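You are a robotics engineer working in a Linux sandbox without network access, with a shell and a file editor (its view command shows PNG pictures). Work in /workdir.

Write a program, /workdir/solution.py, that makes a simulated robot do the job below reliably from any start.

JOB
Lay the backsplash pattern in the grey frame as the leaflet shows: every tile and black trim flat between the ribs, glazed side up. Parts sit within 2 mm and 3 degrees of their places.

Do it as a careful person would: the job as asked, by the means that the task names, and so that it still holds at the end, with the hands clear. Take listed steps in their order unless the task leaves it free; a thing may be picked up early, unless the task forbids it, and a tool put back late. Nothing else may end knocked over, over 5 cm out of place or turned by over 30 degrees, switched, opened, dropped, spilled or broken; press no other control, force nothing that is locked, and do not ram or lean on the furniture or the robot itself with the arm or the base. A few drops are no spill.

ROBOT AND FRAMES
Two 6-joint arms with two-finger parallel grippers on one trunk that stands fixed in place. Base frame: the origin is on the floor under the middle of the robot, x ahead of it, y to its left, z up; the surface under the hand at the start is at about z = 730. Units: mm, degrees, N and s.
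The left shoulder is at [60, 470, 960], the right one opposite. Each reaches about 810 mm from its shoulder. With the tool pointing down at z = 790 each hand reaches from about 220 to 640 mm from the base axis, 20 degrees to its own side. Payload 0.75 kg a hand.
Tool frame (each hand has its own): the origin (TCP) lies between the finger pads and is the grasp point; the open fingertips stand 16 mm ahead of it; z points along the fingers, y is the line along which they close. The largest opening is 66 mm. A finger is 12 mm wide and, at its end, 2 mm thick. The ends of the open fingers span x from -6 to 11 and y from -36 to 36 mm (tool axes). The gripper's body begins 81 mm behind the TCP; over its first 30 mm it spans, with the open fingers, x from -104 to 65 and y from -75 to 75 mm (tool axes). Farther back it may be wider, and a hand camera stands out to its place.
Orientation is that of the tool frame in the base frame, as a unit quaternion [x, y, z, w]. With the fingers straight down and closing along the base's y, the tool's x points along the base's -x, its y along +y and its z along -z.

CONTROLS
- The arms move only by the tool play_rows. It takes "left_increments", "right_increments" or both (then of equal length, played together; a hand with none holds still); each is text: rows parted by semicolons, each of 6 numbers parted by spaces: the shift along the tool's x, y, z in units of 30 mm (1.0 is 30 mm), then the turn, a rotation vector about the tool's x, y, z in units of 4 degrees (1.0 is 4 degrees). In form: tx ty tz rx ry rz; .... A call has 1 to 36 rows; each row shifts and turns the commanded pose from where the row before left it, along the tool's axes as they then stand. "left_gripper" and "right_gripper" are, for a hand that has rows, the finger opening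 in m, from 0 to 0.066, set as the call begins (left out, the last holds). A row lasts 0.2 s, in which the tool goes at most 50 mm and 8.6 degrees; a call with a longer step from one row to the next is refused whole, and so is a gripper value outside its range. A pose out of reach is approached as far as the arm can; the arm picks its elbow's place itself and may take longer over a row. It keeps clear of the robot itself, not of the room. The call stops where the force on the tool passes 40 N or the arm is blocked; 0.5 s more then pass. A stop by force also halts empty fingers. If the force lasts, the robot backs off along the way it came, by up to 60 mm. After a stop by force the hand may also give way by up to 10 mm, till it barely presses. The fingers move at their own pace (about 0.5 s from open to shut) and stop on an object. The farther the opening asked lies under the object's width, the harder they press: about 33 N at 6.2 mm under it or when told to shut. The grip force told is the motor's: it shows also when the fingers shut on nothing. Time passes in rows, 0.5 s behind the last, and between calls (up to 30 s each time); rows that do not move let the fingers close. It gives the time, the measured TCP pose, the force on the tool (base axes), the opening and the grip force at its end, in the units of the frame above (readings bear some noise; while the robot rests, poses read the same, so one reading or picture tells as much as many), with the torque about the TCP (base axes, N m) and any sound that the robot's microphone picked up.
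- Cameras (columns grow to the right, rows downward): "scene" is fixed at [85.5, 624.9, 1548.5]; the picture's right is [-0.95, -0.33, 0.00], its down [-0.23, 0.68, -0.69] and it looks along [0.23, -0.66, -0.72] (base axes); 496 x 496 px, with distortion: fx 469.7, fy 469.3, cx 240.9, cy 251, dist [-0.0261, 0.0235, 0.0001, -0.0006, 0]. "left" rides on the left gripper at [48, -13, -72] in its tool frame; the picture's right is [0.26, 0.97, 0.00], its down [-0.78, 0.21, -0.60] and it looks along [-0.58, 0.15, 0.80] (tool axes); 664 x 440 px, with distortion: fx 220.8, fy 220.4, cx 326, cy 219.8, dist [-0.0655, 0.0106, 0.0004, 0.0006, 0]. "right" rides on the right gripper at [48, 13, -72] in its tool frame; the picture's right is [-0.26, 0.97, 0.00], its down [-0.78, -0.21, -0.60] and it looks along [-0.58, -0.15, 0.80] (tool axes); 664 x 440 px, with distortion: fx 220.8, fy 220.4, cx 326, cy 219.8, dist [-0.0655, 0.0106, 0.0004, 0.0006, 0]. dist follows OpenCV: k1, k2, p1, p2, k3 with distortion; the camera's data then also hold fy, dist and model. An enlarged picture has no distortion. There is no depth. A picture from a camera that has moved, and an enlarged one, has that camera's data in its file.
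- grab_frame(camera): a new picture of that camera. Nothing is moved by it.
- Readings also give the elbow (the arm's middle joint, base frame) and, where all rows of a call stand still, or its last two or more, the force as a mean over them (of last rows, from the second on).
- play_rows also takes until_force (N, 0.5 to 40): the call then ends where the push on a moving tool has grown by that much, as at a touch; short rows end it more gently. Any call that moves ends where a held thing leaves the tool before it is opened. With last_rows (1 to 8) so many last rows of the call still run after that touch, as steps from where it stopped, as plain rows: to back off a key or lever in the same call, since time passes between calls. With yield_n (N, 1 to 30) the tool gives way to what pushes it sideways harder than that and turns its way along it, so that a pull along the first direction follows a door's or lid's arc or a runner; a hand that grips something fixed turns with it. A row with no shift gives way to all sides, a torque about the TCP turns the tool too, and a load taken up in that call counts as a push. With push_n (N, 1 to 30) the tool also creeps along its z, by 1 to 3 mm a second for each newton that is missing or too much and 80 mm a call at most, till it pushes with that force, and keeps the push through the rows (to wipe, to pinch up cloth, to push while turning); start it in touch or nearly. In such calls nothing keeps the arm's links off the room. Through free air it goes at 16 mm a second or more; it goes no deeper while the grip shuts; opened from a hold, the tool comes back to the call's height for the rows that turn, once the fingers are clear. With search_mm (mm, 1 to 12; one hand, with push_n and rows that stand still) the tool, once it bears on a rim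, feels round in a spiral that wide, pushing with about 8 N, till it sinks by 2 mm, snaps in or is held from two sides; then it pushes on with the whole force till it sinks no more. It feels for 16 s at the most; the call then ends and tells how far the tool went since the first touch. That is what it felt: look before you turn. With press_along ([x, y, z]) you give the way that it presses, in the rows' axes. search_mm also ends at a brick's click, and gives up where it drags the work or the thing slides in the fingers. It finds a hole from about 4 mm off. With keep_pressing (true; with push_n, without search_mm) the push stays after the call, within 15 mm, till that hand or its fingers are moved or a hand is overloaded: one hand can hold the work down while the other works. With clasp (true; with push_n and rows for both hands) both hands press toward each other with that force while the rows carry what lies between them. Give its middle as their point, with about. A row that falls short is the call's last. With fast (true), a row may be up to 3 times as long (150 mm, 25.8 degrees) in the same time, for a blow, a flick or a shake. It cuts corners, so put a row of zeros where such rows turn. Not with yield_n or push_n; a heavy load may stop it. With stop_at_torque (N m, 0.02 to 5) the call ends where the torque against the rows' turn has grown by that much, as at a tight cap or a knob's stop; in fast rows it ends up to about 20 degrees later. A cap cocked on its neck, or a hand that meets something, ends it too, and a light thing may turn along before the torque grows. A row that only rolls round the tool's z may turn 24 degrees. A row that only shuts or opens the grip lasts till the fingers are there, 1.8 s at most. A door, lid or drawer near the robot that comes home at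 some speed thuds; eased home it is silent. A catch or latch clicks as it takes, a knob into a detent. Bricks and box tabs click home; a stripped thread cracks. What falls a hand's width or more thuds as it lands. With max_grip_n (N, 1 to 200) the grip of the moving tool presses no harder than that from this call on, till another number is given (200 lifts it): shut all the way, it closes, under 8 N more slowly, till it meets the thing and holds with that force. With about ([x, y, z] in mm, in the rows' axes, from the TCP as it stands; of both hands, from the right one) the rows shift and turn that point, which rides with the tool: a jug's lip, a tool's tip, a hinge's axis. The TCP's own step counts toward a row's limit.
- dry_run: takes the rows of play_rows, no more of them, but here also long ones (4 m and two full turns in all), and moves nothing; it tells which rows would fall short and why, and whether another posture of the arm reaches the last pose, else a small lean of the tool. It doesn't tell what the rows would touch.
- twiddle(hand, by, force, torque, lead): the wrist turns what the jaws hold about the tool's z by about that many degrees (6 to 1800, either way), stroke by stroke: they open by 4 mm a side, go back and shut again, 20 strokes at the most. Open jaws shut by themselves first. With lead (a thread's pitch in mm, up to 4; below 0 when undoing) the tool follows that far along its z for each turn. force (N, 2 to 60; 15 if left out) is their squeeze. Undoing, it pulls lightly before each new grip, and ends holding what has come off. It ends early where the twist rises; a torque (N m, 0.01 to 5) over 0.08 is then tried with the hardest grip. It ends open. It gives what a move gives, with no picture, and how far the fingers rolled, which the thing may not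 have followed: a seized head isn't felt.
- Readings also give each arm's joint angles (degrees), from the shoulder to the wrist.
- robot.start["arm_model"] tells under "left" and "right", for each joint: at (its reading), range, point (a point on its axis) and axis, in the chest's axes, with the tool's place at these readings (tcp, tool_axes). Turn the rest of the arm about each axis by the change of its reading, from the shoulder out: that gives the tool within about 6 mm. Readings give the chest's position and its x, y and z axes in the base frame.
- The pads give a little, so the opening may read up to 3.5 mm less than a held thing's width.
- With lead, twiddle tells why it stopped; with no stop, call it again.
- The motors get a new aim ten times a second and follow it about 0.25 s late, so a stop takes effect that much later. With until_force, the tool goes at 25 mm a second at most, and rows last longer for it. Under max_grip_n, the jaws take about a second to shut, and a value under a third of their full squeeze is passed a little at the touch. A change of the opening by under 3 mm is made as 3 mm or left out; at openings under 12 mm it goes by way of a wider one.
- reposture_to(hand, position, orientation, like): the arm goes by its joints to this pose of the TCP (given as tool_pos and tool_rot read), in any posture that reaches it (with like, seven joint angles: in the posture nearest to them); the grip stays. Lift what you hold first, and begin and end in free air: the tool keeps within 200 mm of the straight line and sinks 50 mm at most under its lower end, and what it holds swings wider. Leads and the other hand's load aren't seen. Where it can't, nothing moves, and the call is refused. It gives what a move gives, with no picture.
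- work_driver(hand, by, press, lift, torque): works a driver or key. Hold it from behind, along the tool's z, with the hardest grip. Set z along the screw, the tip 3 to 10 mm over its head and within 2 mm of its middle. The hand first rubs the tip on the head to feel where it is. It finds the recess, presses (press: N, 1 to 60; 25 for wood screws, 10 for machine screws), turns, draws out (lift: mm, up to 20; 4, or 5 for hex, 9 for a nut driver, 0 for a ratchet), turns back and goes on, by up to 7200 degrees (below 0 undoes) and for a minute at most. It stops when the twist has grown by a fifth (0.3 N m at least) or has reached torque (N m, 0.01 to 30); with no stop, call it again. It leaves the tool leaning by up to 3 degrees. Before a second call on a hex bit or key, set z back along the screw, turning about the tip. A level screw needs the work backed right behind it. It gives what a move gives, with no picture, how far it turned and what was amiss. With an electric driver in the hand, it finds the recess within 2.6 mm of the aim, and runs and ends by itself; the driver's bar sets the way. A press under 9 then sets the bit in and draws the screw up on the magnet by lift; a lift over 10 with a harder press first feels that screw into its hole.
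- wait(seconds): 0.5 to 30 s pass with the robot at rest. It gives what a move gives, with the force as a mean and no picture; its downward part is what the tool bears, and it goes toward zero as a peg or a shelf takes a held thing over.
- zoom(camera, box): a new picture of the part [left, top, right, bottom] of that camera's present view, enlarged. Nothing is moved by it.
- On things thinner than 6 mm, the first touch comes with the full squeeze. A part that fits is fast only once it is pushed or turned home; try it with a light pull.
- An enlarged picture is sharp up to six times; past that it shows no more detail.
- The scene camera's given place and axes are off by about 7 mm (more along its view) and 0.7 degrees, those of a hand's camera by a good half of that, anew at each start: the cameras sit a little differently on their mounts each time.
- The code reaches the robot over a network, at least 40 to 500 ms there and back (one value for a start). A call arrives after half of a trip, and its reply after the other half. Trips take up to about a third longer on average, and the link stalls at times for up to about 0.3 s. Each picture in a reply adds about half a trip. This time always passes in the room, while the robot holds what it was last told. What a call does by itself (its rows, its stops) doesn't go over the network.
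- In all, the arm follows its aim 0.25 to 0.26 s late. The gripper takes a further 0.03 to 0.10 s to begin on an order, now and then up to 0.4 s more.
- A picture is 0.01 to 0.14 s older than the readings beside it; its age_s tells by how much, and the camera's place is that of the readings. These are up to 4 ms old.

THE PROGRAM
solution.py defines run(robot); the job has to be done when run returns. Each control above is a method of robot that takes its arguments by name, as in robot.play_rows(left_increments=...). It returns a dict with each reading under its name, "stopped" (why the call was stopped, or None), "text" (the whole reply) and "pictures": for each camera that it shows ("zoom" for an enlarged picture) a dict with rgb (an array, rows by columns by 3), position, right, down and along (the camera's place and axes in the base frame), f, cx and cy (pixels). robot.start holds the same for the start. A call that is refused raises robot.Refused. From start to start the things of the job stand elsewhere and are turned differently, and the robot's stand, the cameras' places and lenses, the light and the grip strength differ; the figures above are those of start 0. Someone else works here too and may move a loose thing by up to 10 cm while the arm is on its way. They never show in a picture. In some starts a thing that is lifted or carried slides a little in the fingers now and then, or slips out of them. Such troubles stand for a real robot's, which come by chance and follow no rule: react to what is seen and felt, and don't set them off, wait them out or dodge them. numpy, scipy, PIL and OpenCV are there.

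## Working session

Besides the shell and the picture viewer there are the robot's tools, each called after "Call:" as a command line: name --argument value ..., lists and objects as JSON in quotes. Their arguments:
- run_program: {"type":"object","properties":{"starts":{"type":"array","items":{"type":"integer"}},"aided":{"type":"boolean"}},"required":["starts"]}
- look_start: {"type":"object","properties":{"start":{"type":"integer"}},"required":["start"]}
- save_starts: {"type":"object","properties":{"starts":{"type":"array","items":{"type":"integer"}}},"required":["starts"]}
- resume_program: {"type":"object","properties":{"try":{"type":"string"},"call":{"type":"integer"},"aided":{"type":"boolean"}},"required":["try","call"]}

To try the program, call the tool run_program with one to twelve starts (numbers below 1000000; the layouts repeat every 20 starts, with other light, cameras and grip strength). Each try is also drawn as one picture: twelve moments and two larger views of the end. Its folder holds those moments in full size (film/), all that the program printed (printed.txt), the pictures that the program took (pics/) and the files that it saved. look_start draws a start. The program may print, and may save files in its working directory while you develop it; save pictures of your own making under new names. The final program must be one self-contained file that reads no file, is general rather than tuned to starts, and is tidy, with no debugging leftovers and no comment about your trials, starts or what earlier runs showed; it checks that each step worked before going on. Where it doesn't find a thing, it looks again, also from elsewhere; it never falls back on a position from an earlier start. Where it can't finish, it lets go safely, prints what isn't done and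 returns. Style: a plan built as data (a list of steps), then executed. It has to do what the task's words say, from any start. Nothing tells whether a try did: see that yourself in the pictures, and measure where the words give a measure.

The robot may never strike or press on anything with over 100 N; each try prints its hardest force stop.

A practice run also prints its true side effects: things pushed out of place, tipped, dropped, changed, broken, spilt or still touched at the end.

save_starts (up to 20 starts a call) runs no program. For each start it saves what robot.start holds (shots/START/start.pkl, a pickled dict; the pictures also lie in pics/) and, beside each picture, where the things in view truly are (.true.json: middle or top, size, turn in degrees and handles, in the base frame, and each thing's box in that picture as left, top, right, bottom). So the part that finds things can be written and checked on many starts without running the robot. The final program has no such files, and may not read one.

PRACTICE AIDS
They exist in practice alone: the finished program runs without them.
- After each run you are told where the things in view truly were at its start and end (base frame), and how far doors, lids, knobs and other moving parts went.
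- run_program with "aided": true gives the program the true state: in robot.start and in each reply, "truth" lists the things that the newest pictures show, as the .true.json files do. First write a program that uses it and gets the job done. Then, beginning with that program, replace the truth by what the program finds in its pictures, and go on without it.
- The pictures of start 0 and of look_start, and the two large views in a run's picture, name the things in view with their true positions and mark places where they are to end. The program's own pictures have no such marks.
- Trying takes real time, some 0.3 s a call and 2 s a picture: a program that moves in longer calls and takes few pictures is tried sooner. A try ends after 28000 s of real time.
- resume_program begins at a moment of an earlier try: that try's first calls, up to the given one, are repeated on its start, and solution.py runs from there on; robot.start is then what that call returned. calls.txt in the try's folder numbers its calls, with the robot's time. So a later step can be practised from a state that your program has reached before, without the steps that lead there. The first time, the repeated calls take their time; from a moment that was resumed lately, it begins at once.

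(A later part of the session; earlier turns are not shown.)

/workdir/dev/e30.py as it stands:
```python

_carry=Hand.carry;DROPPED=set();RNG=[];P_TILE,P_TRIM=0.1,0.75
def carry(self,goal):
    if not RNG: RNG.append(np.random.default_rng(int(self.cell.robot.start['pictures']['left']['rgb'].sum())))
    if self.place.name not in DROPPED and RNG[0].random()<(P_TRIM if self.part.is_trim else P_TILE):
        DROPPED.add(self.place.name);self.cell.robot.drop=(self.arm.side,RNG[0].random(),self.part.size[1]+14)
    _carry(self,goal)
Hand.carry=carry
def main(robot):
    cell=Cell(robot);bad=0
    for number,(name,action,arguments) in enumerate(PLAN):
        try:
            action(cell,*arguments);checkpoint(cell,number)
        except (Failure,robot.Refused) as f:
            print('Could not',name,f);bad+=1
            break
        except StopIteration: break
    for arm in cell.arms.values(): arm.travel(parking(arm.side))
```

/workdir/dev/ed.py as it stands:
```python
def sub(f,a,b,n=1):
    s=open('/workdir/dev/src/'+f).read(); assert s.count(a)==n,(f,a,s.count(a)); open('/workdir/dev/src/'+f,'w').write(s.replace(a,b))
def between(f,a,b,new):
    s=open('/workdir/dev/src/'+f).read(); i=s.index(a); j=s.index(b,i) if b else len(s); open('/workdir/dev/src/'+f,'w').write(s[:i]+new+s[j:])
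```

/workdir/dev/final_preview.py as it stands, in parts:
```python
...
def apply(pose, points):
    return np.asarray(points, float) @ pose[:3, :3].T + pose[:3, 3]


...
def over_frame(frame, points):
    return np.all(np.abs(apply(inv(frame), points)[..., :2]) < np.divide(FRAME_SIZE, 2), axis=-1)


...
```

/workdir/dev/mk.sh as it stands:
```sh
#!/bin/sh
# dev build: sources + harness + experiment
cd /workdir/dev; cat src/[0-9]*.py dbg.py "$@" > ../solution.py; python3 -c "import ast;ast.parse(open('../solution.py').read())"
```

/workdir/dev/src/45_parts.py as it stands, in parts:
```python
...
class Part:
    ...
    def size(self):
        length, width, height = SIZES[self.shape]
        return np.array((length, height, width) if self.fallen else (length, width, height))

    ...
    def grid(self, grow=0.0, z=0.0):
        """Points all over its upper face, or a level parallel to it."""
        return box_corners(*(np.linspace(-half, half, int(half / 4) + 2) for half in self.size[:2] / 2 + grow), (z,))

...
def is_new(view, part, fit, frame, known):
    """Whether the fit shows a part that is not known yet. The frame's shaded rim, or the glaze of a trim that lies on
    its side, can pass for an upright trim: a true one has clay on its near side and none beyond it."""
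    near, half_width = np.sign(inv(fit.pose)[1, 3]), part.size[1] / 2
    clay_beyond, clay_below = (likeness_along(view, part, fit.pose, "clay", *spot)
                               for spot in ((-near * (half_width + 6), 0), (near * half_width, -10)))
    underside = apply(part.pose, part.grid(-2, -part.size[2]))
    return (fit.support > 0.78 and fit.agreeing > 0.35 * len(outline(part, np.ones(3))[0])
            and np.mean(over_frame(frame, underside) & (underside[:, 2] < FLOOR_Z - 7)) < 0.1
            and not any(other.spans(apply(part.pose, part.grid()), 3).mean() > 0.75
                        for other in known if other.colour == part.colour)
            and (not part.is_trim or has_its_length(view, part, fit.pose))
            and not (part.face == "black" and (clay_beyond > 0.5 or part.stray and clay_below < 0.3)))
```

View /workdir/v/a.png

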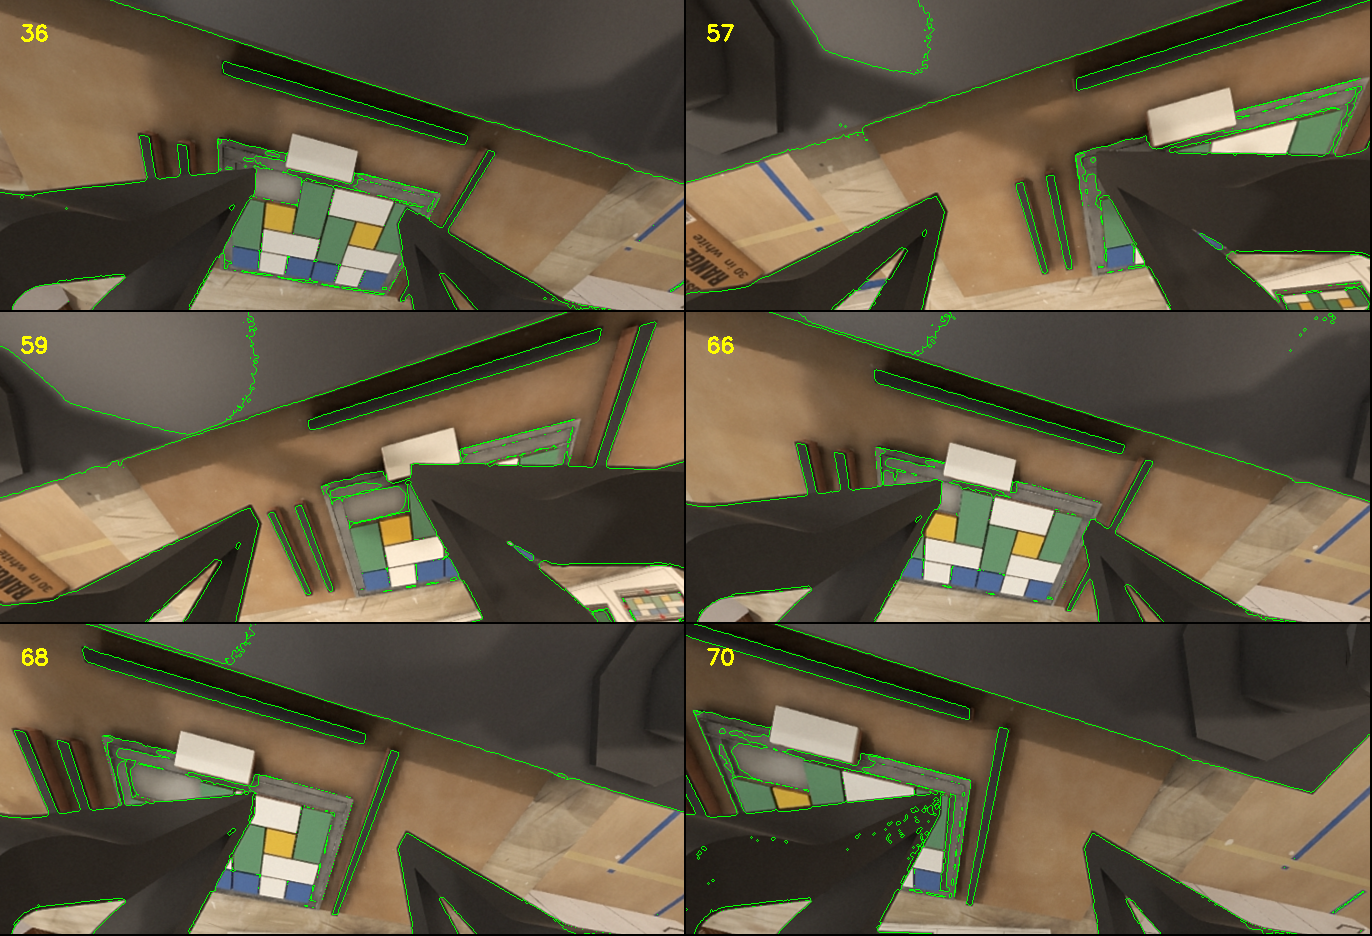

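```bash
cd /workdir/dev && python3 - <<'E'
from ed import *
sub('45_parts.py','''    underside = apply(part.pose, part.grid(-2, -part.size[2]))
''','''    underside = apply(part.pose, part.grid(-2, -part.size[2]))
    by_the_rim = part.stray and over_frame(frame, apply(part.pose, part.grid(15))).any()
''')
sub('45_parts.py','''(clay_beyond > 0.5 or part.stray and clay_below < 0.3)''','''(clay_beyond > 0.5 or by_the_rim and clay_below < 0.3)''')
E
cat q88.py q86.py | head -50; python3 q102.py 41 1008 10 70 "(203,40)" | cut -c1-250
```

```text
# false finds: all parts known, an extra trim pretended missing
from q86 import *
import random
random.seed(int(sys.argv[1]));T=time.time();cnt=0;res=[]
dirs=glob.glob('/workdir/runs/03[46]_start*');random.shuffle(dirs)
for d in dirs:
    n,s=os.path.basename(d).split('_start');r=Run(int(n),int(s))
    if s in('2000','2004'): continue
    ns=[x for x in r.notes if x['tag']=='at' and len(x['parts'])==20 and sum(bool(p[3]) for p in x['parts'])>=16 and inv(r.view(x).from_base)[2,3]>930 and not any(p[6] and not p[3] for p in x['parts'])] if 0 else [x for x in r.notes if x['tag']=='at' and len(x['parts'])==19 and sum(bool(p[3]) for p in x['parts'])>=14]
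    for nt in ns[:5]:
        later=next(x for x in r.notes if x['n']>nt['n'] and len(x['parts'])==20 and x['tag']!='at') if any(x['n']>nt['n'] and len(x['parts'])==20 and x['tag']!='at' for x in r.notes) else None
        if not later: continue
        v=r.view(nt);ps=parts_of(nt)+parts_of(later)[-1:];F=nt['frame'];B=motion(*r.notes[8]['frame'][:3,3]);cnt+=1
        for fallen,shape in itertools.product((0,1),('short trim','long trim')):
            for p in guesses(v,Part('black',shape,None,fallen,True),F,B,ps):
                fit=locate(v,p,bed(p,F,ps),ps,v.from_base)
                if fit and is_new(v,p,fit,F,ps): print(s,nt['n'],shape,p.fallen,f'{fit.agreeing}/{fit.visible}={fit.support:.2f}',twist(inv(F)@p.pose)[:3].round(),round(heading(p.pose)),flush=True)
    if time.time()-T>480: break
print('views',cnt)
# offline discover on the 'at' notes with parts missing: q86 RUN START FROM TO [count]
from core import *
import builtins
def say(*a): pass
import core;core.say=say;guesses.__globals__['say']=say
def disc(r,nt,verbose=False):
    v=r.view(nt);ps=parts_of(nt);miss=Counter(p.kind for p in PLACES)-Counter(p.kind for p in ps);F=nt['frame'];B=motion(*r.notes[8]['frame'][:3,3]);out=[]
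    for fallen,shape,colour in itertools.product((0,1),SIZES,GLAZES):
        b=Part(colour,shape,None,fallen,True)
        if b.kind in miss and (b.is_trim or not fallen):
            for p in guesses(v,b,F,B,ps):
                d=bed(p,F,ps);fit=locate(v,p,d,ps,v.from_base)
                ok=bool(fit and is_new(v,p,fit,F,ps))
                if ok or verbose and fit: out.append(f"{'NEW' if ok else 'no'} {colour} {shape} f{p.fallen} {fit.agreeing}/{fit.visible} {twist(inv(F)@p.pose)[[0,1,2]].round()} {heading(p.pose):.0f} t{tilt(p.pose):.0f}")
    return out
if __name__=='__main__':
  for a in sys.argv[1:]:
    n,s,a,b=map(int,a.split(':'));r=Run(n,s);print('==',s)
    for nt in [x for x in r.notes if a<=x['n']<=b and x['tag']=='at']: print(nt['n'],len(nt['parts']),*disc(r,nt,True),sep=' | ')
36 left vis 1.00 eye [-36.   4. 313.] 7 [(array([188., 238., 762.]), None), (array([205.,  38., 762.]), 0.99, 236, [0.24, 0.0], np.True_, True), (array([188., 238., 762.]), None), (array([205.,  38., 762.]), 0.99, 236, [0.24, 0.0], np.True_, True), (
55 right vis 0.56 eye [-313.    2.  312.] 4 [(array([206.,  44., 762.]), 1.0, 135, [0.21, 0.0], np.False_, np.False_), (array([206.,  44., 762.]), 1.0, 135, [0.21, 0.0], np.False_, np.False_), (array([206.,  44., 762.]), 1.0, 135, [0.21, 0.0], np.Fal
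57 right vis 0.90 eye [-208.    1.  314.] 5 [(array([207.,  36., 762.]), 1.0, 203, [0.33, 0.0], np.True_, True), (array([207.,  36., 762.]), 1.0, 203, [0.33, 0.0], np.True_, True), (array([207.,  36., 762.]), 1.0, 203, [0.33, 0.0], np.True_, True)]
59 right vis 1.00 eye [-105.    5.  315.] 10 [(array([207.,  45., 762.]), 0.99, 236, [0.29, 0.0], np.True_, True), (array([207.,  45., 762.]), 0.99, 236, [0.29, 0.0], np.True_, True), (array([207.,  45., 762.]), 0.99, 236, [0.29, 0.0], np.True_, True
63 right vis 0.42 eye [-338. -199.   79.] 2 []
66 left vis 1.00 eye [  3.  12. 317.] 6 [(array([207., 239., 762.]), None), (array([204.,  39., 762.]), 0.95, 225, [0.16, 0.0], np.True_, True), (array([191., 238., 762.]), None), (array([204.,  39., 762.]), 0.95, 225, [0.16, 0.0], np.True_, True), (
68 left vis 1.00 eye [110.  12. 318.] 6 [(array([204.,  39., 762.]), 1.0, 237, [0.17, 0.0], np.True_, True), (array([204.,  39., 762.]), 1.0, 237, [0.17, 0.0], np.True_, True), (array([204.,  39., 762.]), 1.0, 237, [0.17, 0.0], np.True_, True)]
70 left vis 0.96 eye [215.  16. 320.] 9 [(array([203.,  43., 762.]), 1.0, 217, [0.21, 0.0], np.True_, True), (array([203.,  43., 762.]), 1.0, 217, [0.21, 0.0], np.True_, True), (array([203.,  43., 762.]), 1.0, 217, [0.21, 0.0], np.True_, True)]
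```

```bash
cd /workdir/dev && export OMP_NUM_THREADS=1; sed -i 's/03\[46\]_start/03[469]_start/' q88.py; (timeout 570 python3 q88.py 1 > /tmp/c1.txt 2>&1 & timeout 570 python3 q88.py 2 > /tmp/c2.txt 2>&1; wait); cat /tmp/c1.txt /tmp/c2.txt | sort -u | head -30; ./mk.sh e30.py
```

```text
202 585 short trim -1 134/152=0.88 [ -39. -193.   14.] 1
202 587 short trim -1 102/122=0.84 [ -38. -196.    9.] 0
202 589 short trim 0 119/141=0.84 [ -18. -221.   15.] 0
views 71
```

Call:
run_program --starts '[2071,2072,2073,2074,2075,2077,2078,2080,2083,2084,2088,2090]' --aided true

```text
start 2071: the program ran to its end; ended at 1756 s after 1090 calls; force stops 0; side effects: none; picture: runs/042_start2071/film.png
truly, at the start (base frame, mm): setting frame middle [455.0, 90.0, 750.0], turned -90.0 degrees; long tile middle [405.0, 329.0, 748.0], turned 3.0 degrees; long tile middle [405.0, 495.0, 748.0], turned -2.0 degrees; long tile middle [523.0, 412.0, 748.0], turned 0.0 degrees; long tile middle [287.0, 329.0, 748.0], turned 2.0 degrees; square tile middle [457.0, -254.0, 748.0], turned -6.0 degrees; long tile middle [405.0, 412.0, 748.0], turned 3.0 degrees; long tile middle [523.0, 329.0, 748.0], turned -2.0 degrees; long tile middle [287.0, 412.0, 748.0], turned 0.0 degrees; long tile middle [536.0, 508.0, 748.0], turned 153.0 degrees; square tile middle [365.0, -315.0, 748.0], turned -93.0 degrees; square tile middle [285.0, -235.0, 748.0], turned -87.0 degrees; square tile middle [445.0, -315.0, 748.0], turned -92.0 degrees; square tile middle [535.0, -249.0, 748.0], turned -6.0 degrees; square tile middle [285.0, -315.0, 748.0], turned -88.0 degrees; square tile middle [525.0, -315.0, 748.0], turned -93.0 degrees
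truly, at the end (base frame, mm): setting frame middle [455.0, 90.0, 750.0], turned -90.0 degrees; long tile middle [383.0, 138.0, 760.0], turned -90.0 degrees; long tile middle [407.0, 66.0, 760.0], turned 0.0 degrees; long tile middle [407.0, 210.0, 760.0], turned 0.0 degrees; long tile middle [479.0, 42.0, 760.0], turned -90.0 degrees; square tile middle [431.0, 162.0, 760.0], turned 89.0 degrees; long tile middle [479.0, 186.0, 760.0], turned -90.0 degrees; long tile middle [455.0, 114.0, 760.0], turned 0.0 degrees; long tile middle [455.0, -30.0, 760.0], turned 180.0 degrees; long tile middle [383.0, -6.0, 760.0], turned 90.0 degrees; square tile middle [431.0, 18.0, 760.0], turned -90.0 degrees; square tile middle [527.0, 114.0, 760.0], turned 0.0 degrees; square tile middle [527.0, 162.0, 760.0], turned -90.0 degrees; square tile middle [527.0, -30.0, 760.0], turned 0.0 degrees; square tile middle [527.0, 210.0, 760.0], turned -90.0 degrees; square tile middle [527.0, 18.0, 760.0], turned 0.0 degrees
calls 1090 s 2164

start 2072: the program ran to its end; ended at 1587 s after 1029 calls; force stops 0; side effects: none; picture: runs/042_start2072/film.png
truly, at the start (base frame, mm): setting frame middle [455.0, -10.0, 750.0], turned -90.0 degrees; long tile middle [405.0, 229.0, 748.0], turned 3.0 degrees; long tile middle [405.0, 395.0, 748.0], turned -2.0 degrees; long tile middle [523.0, 312.0, 748.0], turned 0.0 degrees; long tile middle [287.0, 229.0, 748.0], turned 2.0 degrees; square tile middle [451.0, -329.0, 748.0], turned -106.0 degrees; long tile middle [405.0, 312.0, 748.0], turned 3.0 degrees; long tile middle [537.0, 221.0, 748.0], turned -159.0 degrees; long tile middle [287.0, 312.0, 748.0], turned 0.0 degrees; long tile middle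 [523.0, 395.0, 748.0], turned 2.0 degrees; square tile middle [365.0, -415.0, 748.0], turned -93.0 degrees; square tile middle [277.0, -351.0, 748.0], turned -99.0 degrees; square tile middle [445.0, -415.0, 748.0], turned -92.0 degrees; square tile middle [543.0, -344.0, 748.0], turned 177.0 degrees; square tile middle [285.0, -415.0, 748.0], turned -88.0 degrees; square tile middle [533.0, -425.0, 748.0], turned -158.0 degrees
truly, at the end (base frame, mm): setting frame middle [455.0, -10.0, 750.0], turned -90.0 degrees; long tile middle [383.0, 38.0, 760.0], turned -90.0 degrees; long tile middle [407.0, -34.0, 760.0], turned 180.0 degrees; long tile middle [407.0, 110.0, 760.0], turned 0.0 degrees; long tile middle [383.0, -106.0, 760.0], turned -90.0 degrees; square tile middle [431.0, 62.0, 760.0], turned 0.0 degrees; long tile middle [479.0, -58.0, 760.0], turned -91.0 degrees; long tile middle [455.0, -130.0, 760.0], turned 0.0 degrees; long tile middle [455.0, 14.0, 760.0], turned 0.0 degrees; long tile middle [479.0, 86.0, 760.0], turned -90.0 degrees; square tile middle [431.0, -82.0, 760.0], turned 0.0 degrees; square tile middle [527.0, 109.0, 760.0], turned -90.0 degrees; square tile middle [527.0, -82.0, 760.0], turned -90.0 degrees; square tile middle [527.0, 13.0, 760.0], turned -90.0 degrees; square tile middle [527.0, -130.0, 760.0], turned 0.0 degrees; square tile middle [527.0, 62.0, 760.0], turned -89.0 degrees
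calls 1029 s 1985

start 2073: the program ran to its end; ended at 1726 s after 1050 calls; force stops 0; side effects: none; picture: runs/042_start2073/film.png
truly, at the start (base frame, mm): setting frame middle [555.0, 40.0, 750.0], turned -90.0 degrees; long tile middle [505.0, 279.0, 748.0], turned 3.0 degrees; long tile middle [505.0, 445.0, 748.0], turned -2.0 degrees; long tile middle [623.0, 362.0, 748.0], turned 0.0 degrees; long tile middle [387.0, 279.0, 748.0], turned 2.0 degrees; square tile middle [545.0, -285.0, 748.0], turned -93.0 degrees; long tile middle [505.0, 362.0, 748.0], turned 3.0 degrees; long tile middle [623.0, 279.0, 748.0], turned -2.0 degrees; long tile middle [387.0, 362.0, 748.0], turned 0.0 degrees; long tile middle [605.0, 452.0, 748.0], turned -71.0 degrees; square tile middle [464.0, -378.0, 748.0], turned -155.0 degrees; square tile middle [385.0, -285.0, 748.0], turned -87.0 degrees; square tile middle [545.0, -365.0, 748.0], turned -92.0 degrees; square tile middle [625.0, -285.0, 748.0], turned -90.0 degrees; square tile middle [385.0, -365.0, 748.0], turned -88.0 degrees; square tile middle [614.0, -383.0, 748.0], turned -72.0 degrees
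truly, at the end (base frame, mm): setting frame middle [554.0, 39.0, 750.0], turned -90.0 degrees; long tile middle [579.0, 135.0, 760.0], turned -91.0 degrees; long tile middle [554.0, 64.0, 760.0], turned 0.0 degrees; long tile middle [554.0, -81.0, 760.0], turned 179.0 degrees; long tile middle [578.0, -9.0, 760.0], turned -90.0 degrees; square tile middle [531.0, -32.0, 760.0], turned -90.0 degrees; long tile middle [482.0, 88.0, 760.0], turned -90.0 degrees; long tile middle [507.0, 16.0, 760.0], turned 0.0 degrees; long tile middle [507.0, 160.0, 760.0], turned 0.0 degrees; long tile middle [482.0, -56.0, 760.0], turned -90.0 degrees; square tile middle [530.0, 112.0, 760.0], turned -1.0 degrees; square tile middle [626.0, 15.0, 760.0], turned 0.0 degrees; square tile middle [626.0, 111.0, 760.0], turned -1.0 degrees; square tile middle [627.0, 159.0, 760.0], turned 90.0 degrees; square tile middle [626.0, 63.0, 760.0], turned 0.0 degrees; square tile middle [626.0, -32.0, 760.0], turned -90.0 degrees
calls 1050 s 2179

start 2074: the program ran to its end; ended at 3092 s after 1507 calls; force stops 0; side effects: none; picture: runs/042_start2074/film.png
truly, at the start (base frame, mm): setting frame middle [505.0, 40.0, 750.0], turned -90.0 degrees; long tile middle [455.0, 279.0, 748.0], turned 3.0 degrees; long tile middle [455.0, 445.0, 748.0], turned -2.0 degrees; long tile middle [573.0, 362.0, 748.0], turned 0.0 degrees; long tile middle [337.0, 279.0, 748.0], turned 2.0 degrees; square tile middle [495.0, -285.0, 748.0], turned -93.0 degrees; long tile middle [455.0, 362.0, 748.0], turned 3.0 degrees; long tile middle [573.0, 279.0, 748.0], turned -2.0 degrees; long tile middle [337.0, 362.0, 748.0], turned 0.0 degrees; long tile middle [573.0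, 445.0, 748.0], turned 2.0 degrees; square tile middle [415.0, -365.0, 748.0], turned -93.0 degrees; square tile middle [335.0, -285.0, 748.0], turned -87.0 degrees; square tile middle [495.0, -365.0, 748.0], turned -92.0 degrees; square tile middle [575.0, -285.0, 748.0], turned -90.0 degrees; square tile middle [331.0, -378.0, 748.0], turned -144.0 degrees; square tile middle [575.0, -365.0, 748.0], turned -93.0 degrees
truly, at the end (base frame, mm): setting frame middle [505.0, 40.0, 750.0], turned -90.0 degrees; long tile middle [530.0, 135.0, 760.0], turned -90.0 degrees; long tile middle [457.0, 16.0, 760.0], turned 179.0 degrees; long tile middle [457.0, 159.0, 760.0], turned 0.0 degrees; long tile middle [433.0, -56.0, 760.0], turned -90.0 degrees; square tile middle [482.0, 112.0, 760.0], turned 0.0 degrees; long tile middle [529.0, -8.0, 760.0], turned -91.0 degrees; long tile middle [505.0, 64.0, 760.0], turned 0.0 degrees; long tile middle [505.0, -80.0, 760.0], turned 180.0 degrees; long tile middle [433.0, 88.0, 760.0], turned -90.0 degrees; square tile middle [481.0, -32.0, 760.0], turned -90.0 degrees; square tile middle [577.0, -80.0, 760.0], turned -90.0 degrees; square tile middle [577.0, 112.0, 760.0], turned 0.0 degrees; square tile middle [577.0, 16.0, 760.0], turned -90.0 degrees; square tile middle [577.0, 159.0, 760.0], turned 180.0 degrees; square tile middle [577.0, -33.0, 760.0], turned -90.0 degrees
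calls 1507 s 3424

start 2075: the program ran to its end; ended at 1617 s after 950 calls; force stops 0; side effects: none; picture: runs/042_start2075/film.png
truly, at the start (base frame, mm): setting frame middle [405.0, 40.0, 750.0], turned -90.0 degrees; long tile middle [355.0, 279.0, 748.0], turned 3.0 degrees; long tile middle [355.0, 445.0, 748.0], turned -2.0 degrees; long tile middle [473.0, 362.0, 748.0], turned 0.0 degrees; long tile middle [227.0, 294.0, 748.0], turned -172.0 degrees; square tile middle [395.0, -285.0, 748.0], turned -93.0 degrees; long tile middle [355.0, 362.0, 748.0], turned 3.0 degrees; long tile middle [473.0, 279.0, 748.0], turned -2.0 degrees; long tile middle [243.0, 375.0, 748.0], turned -18.0 degrees; long tile middle [473.0, 445.0, 748.0], turned 2.0 degrees; square tile middle [315.0, -365.0, 748.0], turned -93.0 degrees; square tile middle [235.0, -285.0, 748.0], turned -87.0 degrees; square tile middle [395.0, -365.0, 748.0], turned -92.0 degrees; square tile middle [475.0, -285.0, 748.0], turned -90.0 degrees; square tile middle [235.0, -365.0, 748.0], turned -88.0 degrees; square tile middle [475.0, -365.0, 748.0], turned -93.0 degrees
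truly, at the end (base frame, mm): setting frame middle [405.0, 40.0, 750.0], turned -90.0 degrees; long tile middle [333.0, -56.0, 760.0], turned -90.0 degrees; long tile middle [357.0, 160.0, 760.0], turned 0.0 degrees; long tile middle [357.0, 16.0, 760.0], turned 0.0 degrees; long tile middle [429.0, 135.0, 760.0], turned 90.0 degrees; square tile middle [381.0, 112.0, 760.0], turned 0.0 degrees; long tile middle [429.0, -8.0, 760.0], turned -90.0 degrees; long tile middle [405.0, 64.0, 760.0], turned 0.0 degrees; long tile middle [405.0, -80.0, 760.0], turned 180.0 degrees; long tile middle [333.0, 87.0, 760.0], turned -90.0 degrees; square tile middle [381.0, -32.0, 760.0], turned 0.0 degrees; square tile middle [477.0, 160.0, 760.0], turned 0.0 degrees; square tile middle [477.0, 112.0, 760.0], turned 0.0 degrees; square tile middle [476.0, 15.0, 760.0], turned 0.0 degrees; square tile middle [477.0, -80.0, 760.0], turned 0.0 degrees; square tile middle [477.0, -33.0, 760.0], turned -90.0 degrees
calls 950 s 2082

start 2077: the program ran to its end; ended at 1727 s after 1187 calls; force stops 0; side effects: none; picture: runs/042_start2077/film.png
truly, at the start (base frame, mm): setting frame middle [555.0, 40.0, 750.0], turned -90.0 degrees; long tile middle [505.0, 279.0, 748.0], turned 3.0 degrees; long tile middle [505.0, 445.0, 748.0], turned -2.0 degrees; long tile middle [623.0, 362.0, 748.0], turned 0.0 degrees; long tile middle [387.0, 279.0, 748.0], turned 2.0 degrees; square tile middle [564.0, -278.0, 748.0], turned -171.0 degrees; long tile middle [505.0, 362.0, 748.0], turned 3.0 degrees; long tile middle [623.0, 279.0, 748.0], turned -2.0 degrees; long tile middle [387.0, 362.0, 748.0], turned 0.0 degrees; long tile middle [623.0, 445.0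, 748.0], turned 2.0 degrees; square tile middle [468.0, -375.0, 748.0], turned -43.0 degrees; square tile middle [367.0, -294.0, 748.0], turned 127.0 degrees; square tile middle [545.0, -365.0, 748.0], turned -92.0 degrees; square tile middle [645.0, -278.0, 748.0], turned -98.0 degrees; square tile middle [385.0, -365.0, 748.0], turned -88.0 degrees; square tile middle [625.0, -365.0, 748.0], turned -93.0 degrees
truly, at the end (base frame, mm): setting frame middle [555.0, 40.0, 750.0], turned -90.0 degrees; long tile middle [579.0, 136.0, 760.0], turned -90.0 degrees; long tile middle [506.0, 160.0, 760.0], turned 0.0 degrees; long tile middle [507.0, 16.0, 760.0], turned 180.0 degrees; long tile middle [483.0, -55.0, 760.0], turned -90.0 degrees; square tile middle [531.0, -32.0, 760.0], turned -180.0 degrees; long tile middle [483.0, 88.0, 760.0], turned -90.0 degrees; long tile middle [554.0, 64.0, 760.0], turned 0.0 degrees; long tile middle [554.0, -79.0, 760.0], turned -180.0 degrees; long tile middle [579.0, -8.0, 760.0], turned -90.0 degrees; square tile middle [531.0, 112.0, 760.0], turned 0.0 degrees; square tile middle [626.0, 64.0, 760.0], turned -180.0 degrees; square tile middle [626.0, 112.0, 760.0], turned 0.0 degrees; square tile middle [627.0, -80.0, 760.0], turned -90.0 degrees; square tile middle [626.0, 160.0, 760.0], turned 0.0 degrees; square tile middle [626.0, -32.0, 760.0], turned -90.0 degrees
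calls 1187 s 2163

start 2078: the program ran to its end; ended at 1348 s after 907 calls; force stops 0; side effects: none; picture: runs/042_start2078/film.png
truly, at the start (base frame, mm): setting frame middle [505.0, -10.0, 750.0], turned -90.0 degrees; long tile middle [455.0, 229.0, 748.0], turned 3.0 degrees; long tile middle [450.0, 382.0, 748.0], turned -2.0 degrees; long tile middle [573.0, 312.0, 748.0], turned 0.0 degrees; long tile middle [337.0, 229.0, 748.0], turned 2.0 degrees; square tile middle [495.0, -335.0, 748.0], turned -93.0 degrees; long tile middle [455.0, 312.0, 748.0], turned 3.0 degrees; long tile middle [573.0, 229.0, 748.0], turned -2.0 degrees; long tile middle [337.0, 312.0, 748.0], turned 0.0 degrees; long tile middle [573.0, 395.0, 748.0], turned 2.0 degrees; square tile middle [415.0, -415.0, 748.0], turned -93.0 degrees; square tile middle [335.0, -335.0, 748.0], turned -87.0 degrees; square tile middle [495.0, -415.0, 748.0], turned -92.0 degrees; square tile middle [557.0, -319.0, 748.0], turned -11.0 degrees; square tile middle [335.0, -415.0, 748.0], turned -88.0 degrees; square tile middle [575.0, -415.0, 748.0], turned -93.0 degrees
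truly, at the end (base frame, mm): setting frame middle [505.0, -10.0, 750.0], turned -90.0 degrees; long tile middle [433.0, 38.0, 760.0], turned -90.0 degrees; long tile middle [457.0, -34.0, 760.0], turned 180.0 degrees; long tile middle [457.0, 110.0, 760.0], turned 0.0 degrees; long tile middle [433.0, -106.0, 760.0], turned -90.0 degrees; square tile middle [481.0, 62.0, 760.0], turned 0.0 degrees; long tile middle [529.0, -58.0, 760.0], turned -90.0 degrees; long tile middle [505.0, 14.0, 760.0], turned 0.0 degrees; long tile middle [505.0, -130.0, 760.0], turned -180.0 degrees; long tile middle [529.0, 86.0, 760.0], turned -90.0 degrees; square tile middle [481.0, -82.0, 760.0], turned -180.0 degrees; square tile middle [577.0, 110.0, 760.0], turned 0.0 degrees; square tile middle [577.0, 62.0, 760.0], turned 0.0 degrees; square tile middle [577.0, 14.0, 760.0], turned 0.0 degrees; square tile middle [577.0, -130.0, 760.0], turned -90.0 degrees; square tile middle [577.0, -82.0, 760.0], turned -90.0 degrees
calls 907 s 1722

start 2080: the program ran to its end; ended at 1444 s after 940 calls; force stops 0; side effects: none; picture: runs/042_start2080/film.png
truly, at the start (base frame, mm): setting frame middle [405.0, -60.0, 750.0], turned -90.0 degrees; long tile middle [355.0, 179.0, 748.0], turned 3.0 degrees; long tile middle [355.0, 345.0, 748.0], turned -2.0 degrees; long tile middle [473.0, 262.0, 748.0], turned 0.0 degrees; long tile middle [237.0, 179.0, 748.0], turned 2.0 degrees; square tile middle [396.0, -371.0, 748.0], turned -119.0 degrees; long tile middle [355.0, 262.0, 748.0], turned 3.0 degrees; long tile middle [473.0, 179.0, 748.0], turned -2.0 degrees; long tile middle [237.0, 262.0, 748.0], turned 0.0 degrees; long tile middle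 [473.0, 345.0, 748.0], turned 2.0 degrees; square tile middle [315.0, -465.0, 748.0], turned -93.0 degrees; square tile middle [235.0, -385.0, 748.0], turned -87.0 degrees; square tile middle [395.0, -465.0, 748.0], turned -92.0 degrees; square tile middle [485.0, -373.0, 748.0], turned 118.0 degrees; square tile middle [235.0, -465.0, 748.0], turned -88.0 degrees; square tile middle [475.0, -465.0, 748.0], turned -93.0 degrees
truly, at the end (base frame, mm): setting frame middle [405.0, -60.0, 750.0], turned -90.0 degrees; long tile middle [333.0, -12.0, 760.0], turned -90.0 degrees; long tile middle [357.0, -84.0, 760.0], turned 180.0 degrees; long tile middle [357.0, 60.0, 760.0], turned 0.0 degrees; long tile middle [333.0, -156.0, 760.0], turned 90.0 degrees; square tile middle [382.0, -132.0, 760.0], turned 0.0 degrees; long tile middle [429.0, -108.0, 760.0], turned -90.0 degrees; long tile middle [405.0, -36.0, 760.0], turned 0.0 degrees; long tile middle [405.0, -180.0, 760.0], turned 180.0 degrees; long tile middle [429.0, 36.0, 760.0], turned -91.0 degrees; square tile middle [381.0, 12.0, 760.0], turned 0.0 degrees; square tile middle [477.0, -179.0, 760.0], turned 0.0 degrees; square tile middle [477.0, 12.0, 760.0], turned 0.0 degrees; square tile middle [477.0, -36.0, 760.0], turned 90.0 degrees; square tile middle [477.0, -83.0, 760.0], turned 0.0 degrees; square tile middle [477.0, -131.0, 760.0], turned 0.0 degrees
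calls 940 s 1827

start 2083: the program ran to its end; ended at 1744 s after 932 calls; force stops 0; side effects: none; picture: runs/042_start2083/film.png
truly, at the start (base frame, mm): setting frame middle [405.0, 40.0, 750.0], turned -90.0 degrees; long tile middle [355.0, 279.0, 748.0], turned 3.0 degrees; long tile middle [355.0, 445.0, 748.0], turned -2.0 degrees; long tile middle [473.0, 362.0, 748.0], turned 0.0 degrees; long tile middle [237.0, 279.0, 748.0], turned 2.0 degrees; square tile middle [407.0, -271.0, 748.0], turned -122.0 degrees; long tile middle [355.0, 362.0, 748.0], turned 3.0 degrees; long tile middle [473.0, 279.0, 748.0], turned -2.0 degrees; long tile middle [237.0, 362.0, 748.0], turned 0.0 degrees; long tile middle [473.0, 445.0, 748.0], turned 2.0 degrees; square tile middle [315.0, -365.0, 748.0], turned -93.0 degrees; square tile middle [235.0, -285.0, 748.0], turned -87.0 degrees; square tile middle [395.0, -365.0, 748.0], turned -92.0 degrees; square tile middle [475.0, -285.0, 748.0], turned -90.0 degrees; square tile middle [235.0, -365.0, 748.0], turned -88.0 degrees; square tile middle [475.0, -365.0, 748.0], turned -93.0 degrees
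truly, at the end (base frame, mm): setting frame middle [405.0, 40.0, 750.0], turned -90.0 degrees; long tile middle [333.0, -56.0, 760.0], turned -90.0 degrees; long tile middle [357.0, 160.0, 760.0], turned 0.0 degrees; long tile middle [357.0, 16.0, 760.0], turned 0.0 degrees; long tile middle [430.0, 136.0, 760.0], turned -90.0 degrees; square tile middle [381.0, 111.0, 760.0], turned -90.0 degrees; long tile middle [429.0, -8.0, 760.0], turned -90.0 degrees; long tile middle [405.0, 64.0, 760.0], turned 0.0 degrees; long tile middle [405.0, -80.0, 760.0], turned 180.0 degrees; long tile middle [333.0, 87.0, 760.0], turned -90.0 degrees; square tile middle [381.0, -32.0, 760.0], turned 0.0 degrees; square tile middle [477.0, 16.0, 760.0], turned 1.0 degrees; square tile middle [477.0, -80.0, 760.0], turned 0.0 degrees; square tile middle [477.0, -32.0, 760.0], turned -90.0 degrees; long trim middle [509.0, 39.0, 764.0], turned -90.0 degrees; short trim middle [406.0, -113.0, 764.0], turned 0.0 degrees
calls 932 s 2051

start 2084: the program ran to its end; ended at 372 s after 181 calls; force stops 0; side effects: none; picture: runs/042_start2084/film.png
truly, at the start (base frame, mm): setting frame middle [555.0, 90.0, 750.0], turned -90.0 degrees; long tile middle [505.0, 329.0, 748.0], turned 3.0 degrees; long tile middle [505.0, 495.0, 748.0], turned -2.0 degrees; long tile middle [635.0, 408.0, 748.0], turned -167.0 degrees; long tile middle [387.0, 329.0, 748.0], turned 2.0 degrees; square tile middle [551.0, -255.0, 748.0], turned -5.0 degrees; long tile middle [505.0, 412.0, 748.0], turned 3.0 degrees; long tile middle [623.0, 329.0, 748.0], turned -2.0 degrees; long tile middle [387.0, 412.0, 748.0], turned 0.0 degrees; long tile middle [623.0,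 495.0, 748.0], turned 2.0 degrees; square tile middle [465.0, -315.0, 748.0], turned -93.0 degrees; square tile middle [393.0, -247.0, 748.0], turned 46.0 degrees; square tile middle [539.0, -323.0, 748.0], turned -6.0 degrees; square tile middle [625.0, -235.0, 748.0], turned -90.0 degrees; square tile middle [385.0, -315.0, 748.0], turned -88.0 degrees; square tile middle [625.0, -315.0, 748.0], turned -93.0 degrees
truly, at the end (base frame, mm): setting frame middle [555.0, 90.0, 750.0], turned -90.0 degrees; long tile middle [505.0, 329.0, 748.0], turned 3.0 degrees; long tile middle [505.0, 495.0, 748.0], turned -2.0 degrees; long tile middle [635.0, 408.0, 748.0], turned -167.0 degrees; long tile middle [387.0, 329.0, 748.0], turned 2.0 degrees; square tile middle [551.0, -255.0, 748.0], turned -5.0 degrees; long tile middle [505.0, 412.0, 748.0], turned 3.0 degrees; long tile middle [623.0, 329.0, 748.0], turned -2.0 degrees; long tile middle [387.0, 412.0, 748.0], turned 0.0 degrees; long tile middle [623.0, 495.0, 748.0], turned 2.0 degrees; square tile middle [465.0, -315.0, 748.0], turned -93.0 degrees; square tile middle [393.0, -247.0, 748.0], turned 46.0 degrees; square tile middle [627.0, 18.0, 760.0], turned 90.0 degrees; square tile middle [627.0, -27.0, 763.0], turned -90.0 degrees; square tile middle [385.0, -315.0, 748.0], turned -88.0 degrees; square tile middle [625.0, -315.0, 748.0], turned -93.0 degrees
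calls 181 s 454

start 2088: the program ran to its end; ended at 1357 s after 816 calls; force stops 0; side effects: none; picture: runs/042_start2088/film.png
truly, at the start (base frame, mm): setting frame middle [405.0, 40.0, 750.0], turned -90.0 degrees; long tile middle [355.0, 279.0, 748.0], turned 3.0 degrees; long tile middle [339.0, 459.0, 748.0], turned -97.0 degrees; long tile middle [468.0, 381.0, 748.0], turned 1.0 degrees; long tile middle [237.0, 279.0, 748.0], turned 2.0 degrees; square tile middle [395.0, -285.0, 748.0], turned -93.0 degrees; long tile middle [355.0, 362.0, 748.0], turned 3.0 degrees; long tile middle [473.0, 279.0, 748.0], turned -2.0 degrees; long tile middle [237.0, 362.0, 748.0], turned 0.0 degrees; long tile middle [473.0, 445.0, 748.0], turned 2.0 degrees; square tile middle [315.0, -365.0, 748.0], turned -93.0 degrees; square tile middle [235.0, -285.0, 748.0], turned -87.0 degrees; square tile middle [395.0, -365.0, 748.0], turned -92.0 degrees; square tile middle [475.0, -285.0, 748.0], turned -90.0 degrees; square tile middle [235.0, -365.0, 748.0], turned -88.0 degrees; square tile middle [475.0, -365.0, 748.0], turned -93.0 degrees
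truly, at the end (base frame, mm): setting frame middle [405.0, 40.0, 750.0], turned -90.0 degrees; long tile middle [429.0, -8.0, 760.0], turned -90.0 degrees; long tile middle [405.0, -80.0, 760.0], turned 0.0 degrees; long tile middle [358.0, 160.0, 760.0], turned 0.0 degrees; long tile middle [333.0, -56.0, 760.0], turned -90.0 degrees; square tile middle [381.0, 112.0, 760.0], turned -1.0 degrees; long tile middle [334.0, 88.0, 760.0], turned -90.0 degrees; long tile middle [405.0, 64.0, 760.0], turned 0.0 degrees; long tile middle [357.0, 16.0, 760.0], turned 0.0 degrees; long tile middle [429.0, 136.0, 760.0], turned -90.0 degrees; square tile middle [381.0, -32.0, 760.0], turned 0.0 degrees; square tile middle [477.0, 160.0, 760.0], turned 0.0 degrees; square tile middle [477.0, 112.0, 760.0], turned 0.0 degrees; square tile middle [477.0, 16.0, 760.0], turned -1.0 degrees; square tile middle [477.0, -80.0, 760.0], turned 0.0 degrees; square tile middle [477.0, -32.0, 760.0], turned -90.0 degrees
calls 816 s 1717

start 2090: the program ran to its end; ended at 1717 s after 1014 calls; force stops 0; side effects: none; picture: runs/042_start2090/film.png
truly, at the start (base frame, mm): setting frame middle [412.0, 82.0, 750.0], turned -85.0 degrees; long tile middle [355.0, 329.0, 748.0], turned 3.0 degrees; long tile middle [355.0, 495.0, 748.0], turned -2.0 degrees; long tile middle [473.0, 412.0, 748.0], turned 0.0 degrees; long tile middle [237.0, 329.0, 748.0], turned 2.0 degrees; square tile middle [395.0, -235.0, 748.0], turned -93.0 degrees; long tile middle [355.0, 412.0, 748.0], turned 3.0 degrees; long tile middle [473.0, 329.0, 748.0], turned -2.0 degrees; long tile middle [237.0, 412.0, 748.0], turned 0.0 degrees; long tile middle [468.0, 514.0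, 748.0], turned 125.0 degrees; square tile middle [315.0, -315.0, 748.0], turned -93.0 degrees; square tile middle [235.0, -235.0, 748.0], turned -87.0 degrees; square tile middle [395.0, -315.0, 748.0], turned -92.0 degrees; square tile middle [475.0, -235.0, 748.0], turned -90.0 degrees; square tile middle [231.0, -327.0, 748.0], turned 109.0 degrees; square tile middle [475.0, -315.0, 748.0], turned -93.0 degrees
truly, at the end (base frame, mm): setting frame middle [412.0, 82.0, 750.0], turned -85.0 degrees; long tile middle [440.0, 36.0, 760.0], turned -85.0 degrees; long tile middle [366.0, 54.0, 760.0], turned 4.0 degrees; long tile middle [354.0, 197.0, 760.0], turned 5.0 degrees; long tile middle [428.0, 179.0, 760.0], turned -85.0 degrees; square tile middle [382.0, 152.0, 760.0], turned 4.0 degrees; long tile middle [336.0, 124.0, 760.0], turned -85.0 degrees; long tile middle [410.0, 106.0, 760.0], turned 5.0 degrees; long tile middle [422.0, -38.0, 760.0], turned -175.0 degrees; long tile middle [348.0, -20.0, 760.0], turned 95.0 degrees; square tile middle [394.0, 8.0, 760.0], turned -86.0 degrees; square tile middle [481.0, 112.0, 760.0], turned -85.0 degrees; square tile middle [478.0, 159.0, 760.0], turned -85.0 degrees; square tile middle [493.0, -32.0, 760.0], turned -85.0 degrees; square tile middle [474.0, 207.0, 760.0], turned -86.0 degrees; square tile middle [490.0, 16.0, 760.0], turned -85.0 degrees
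calls 1014 s 2113
```

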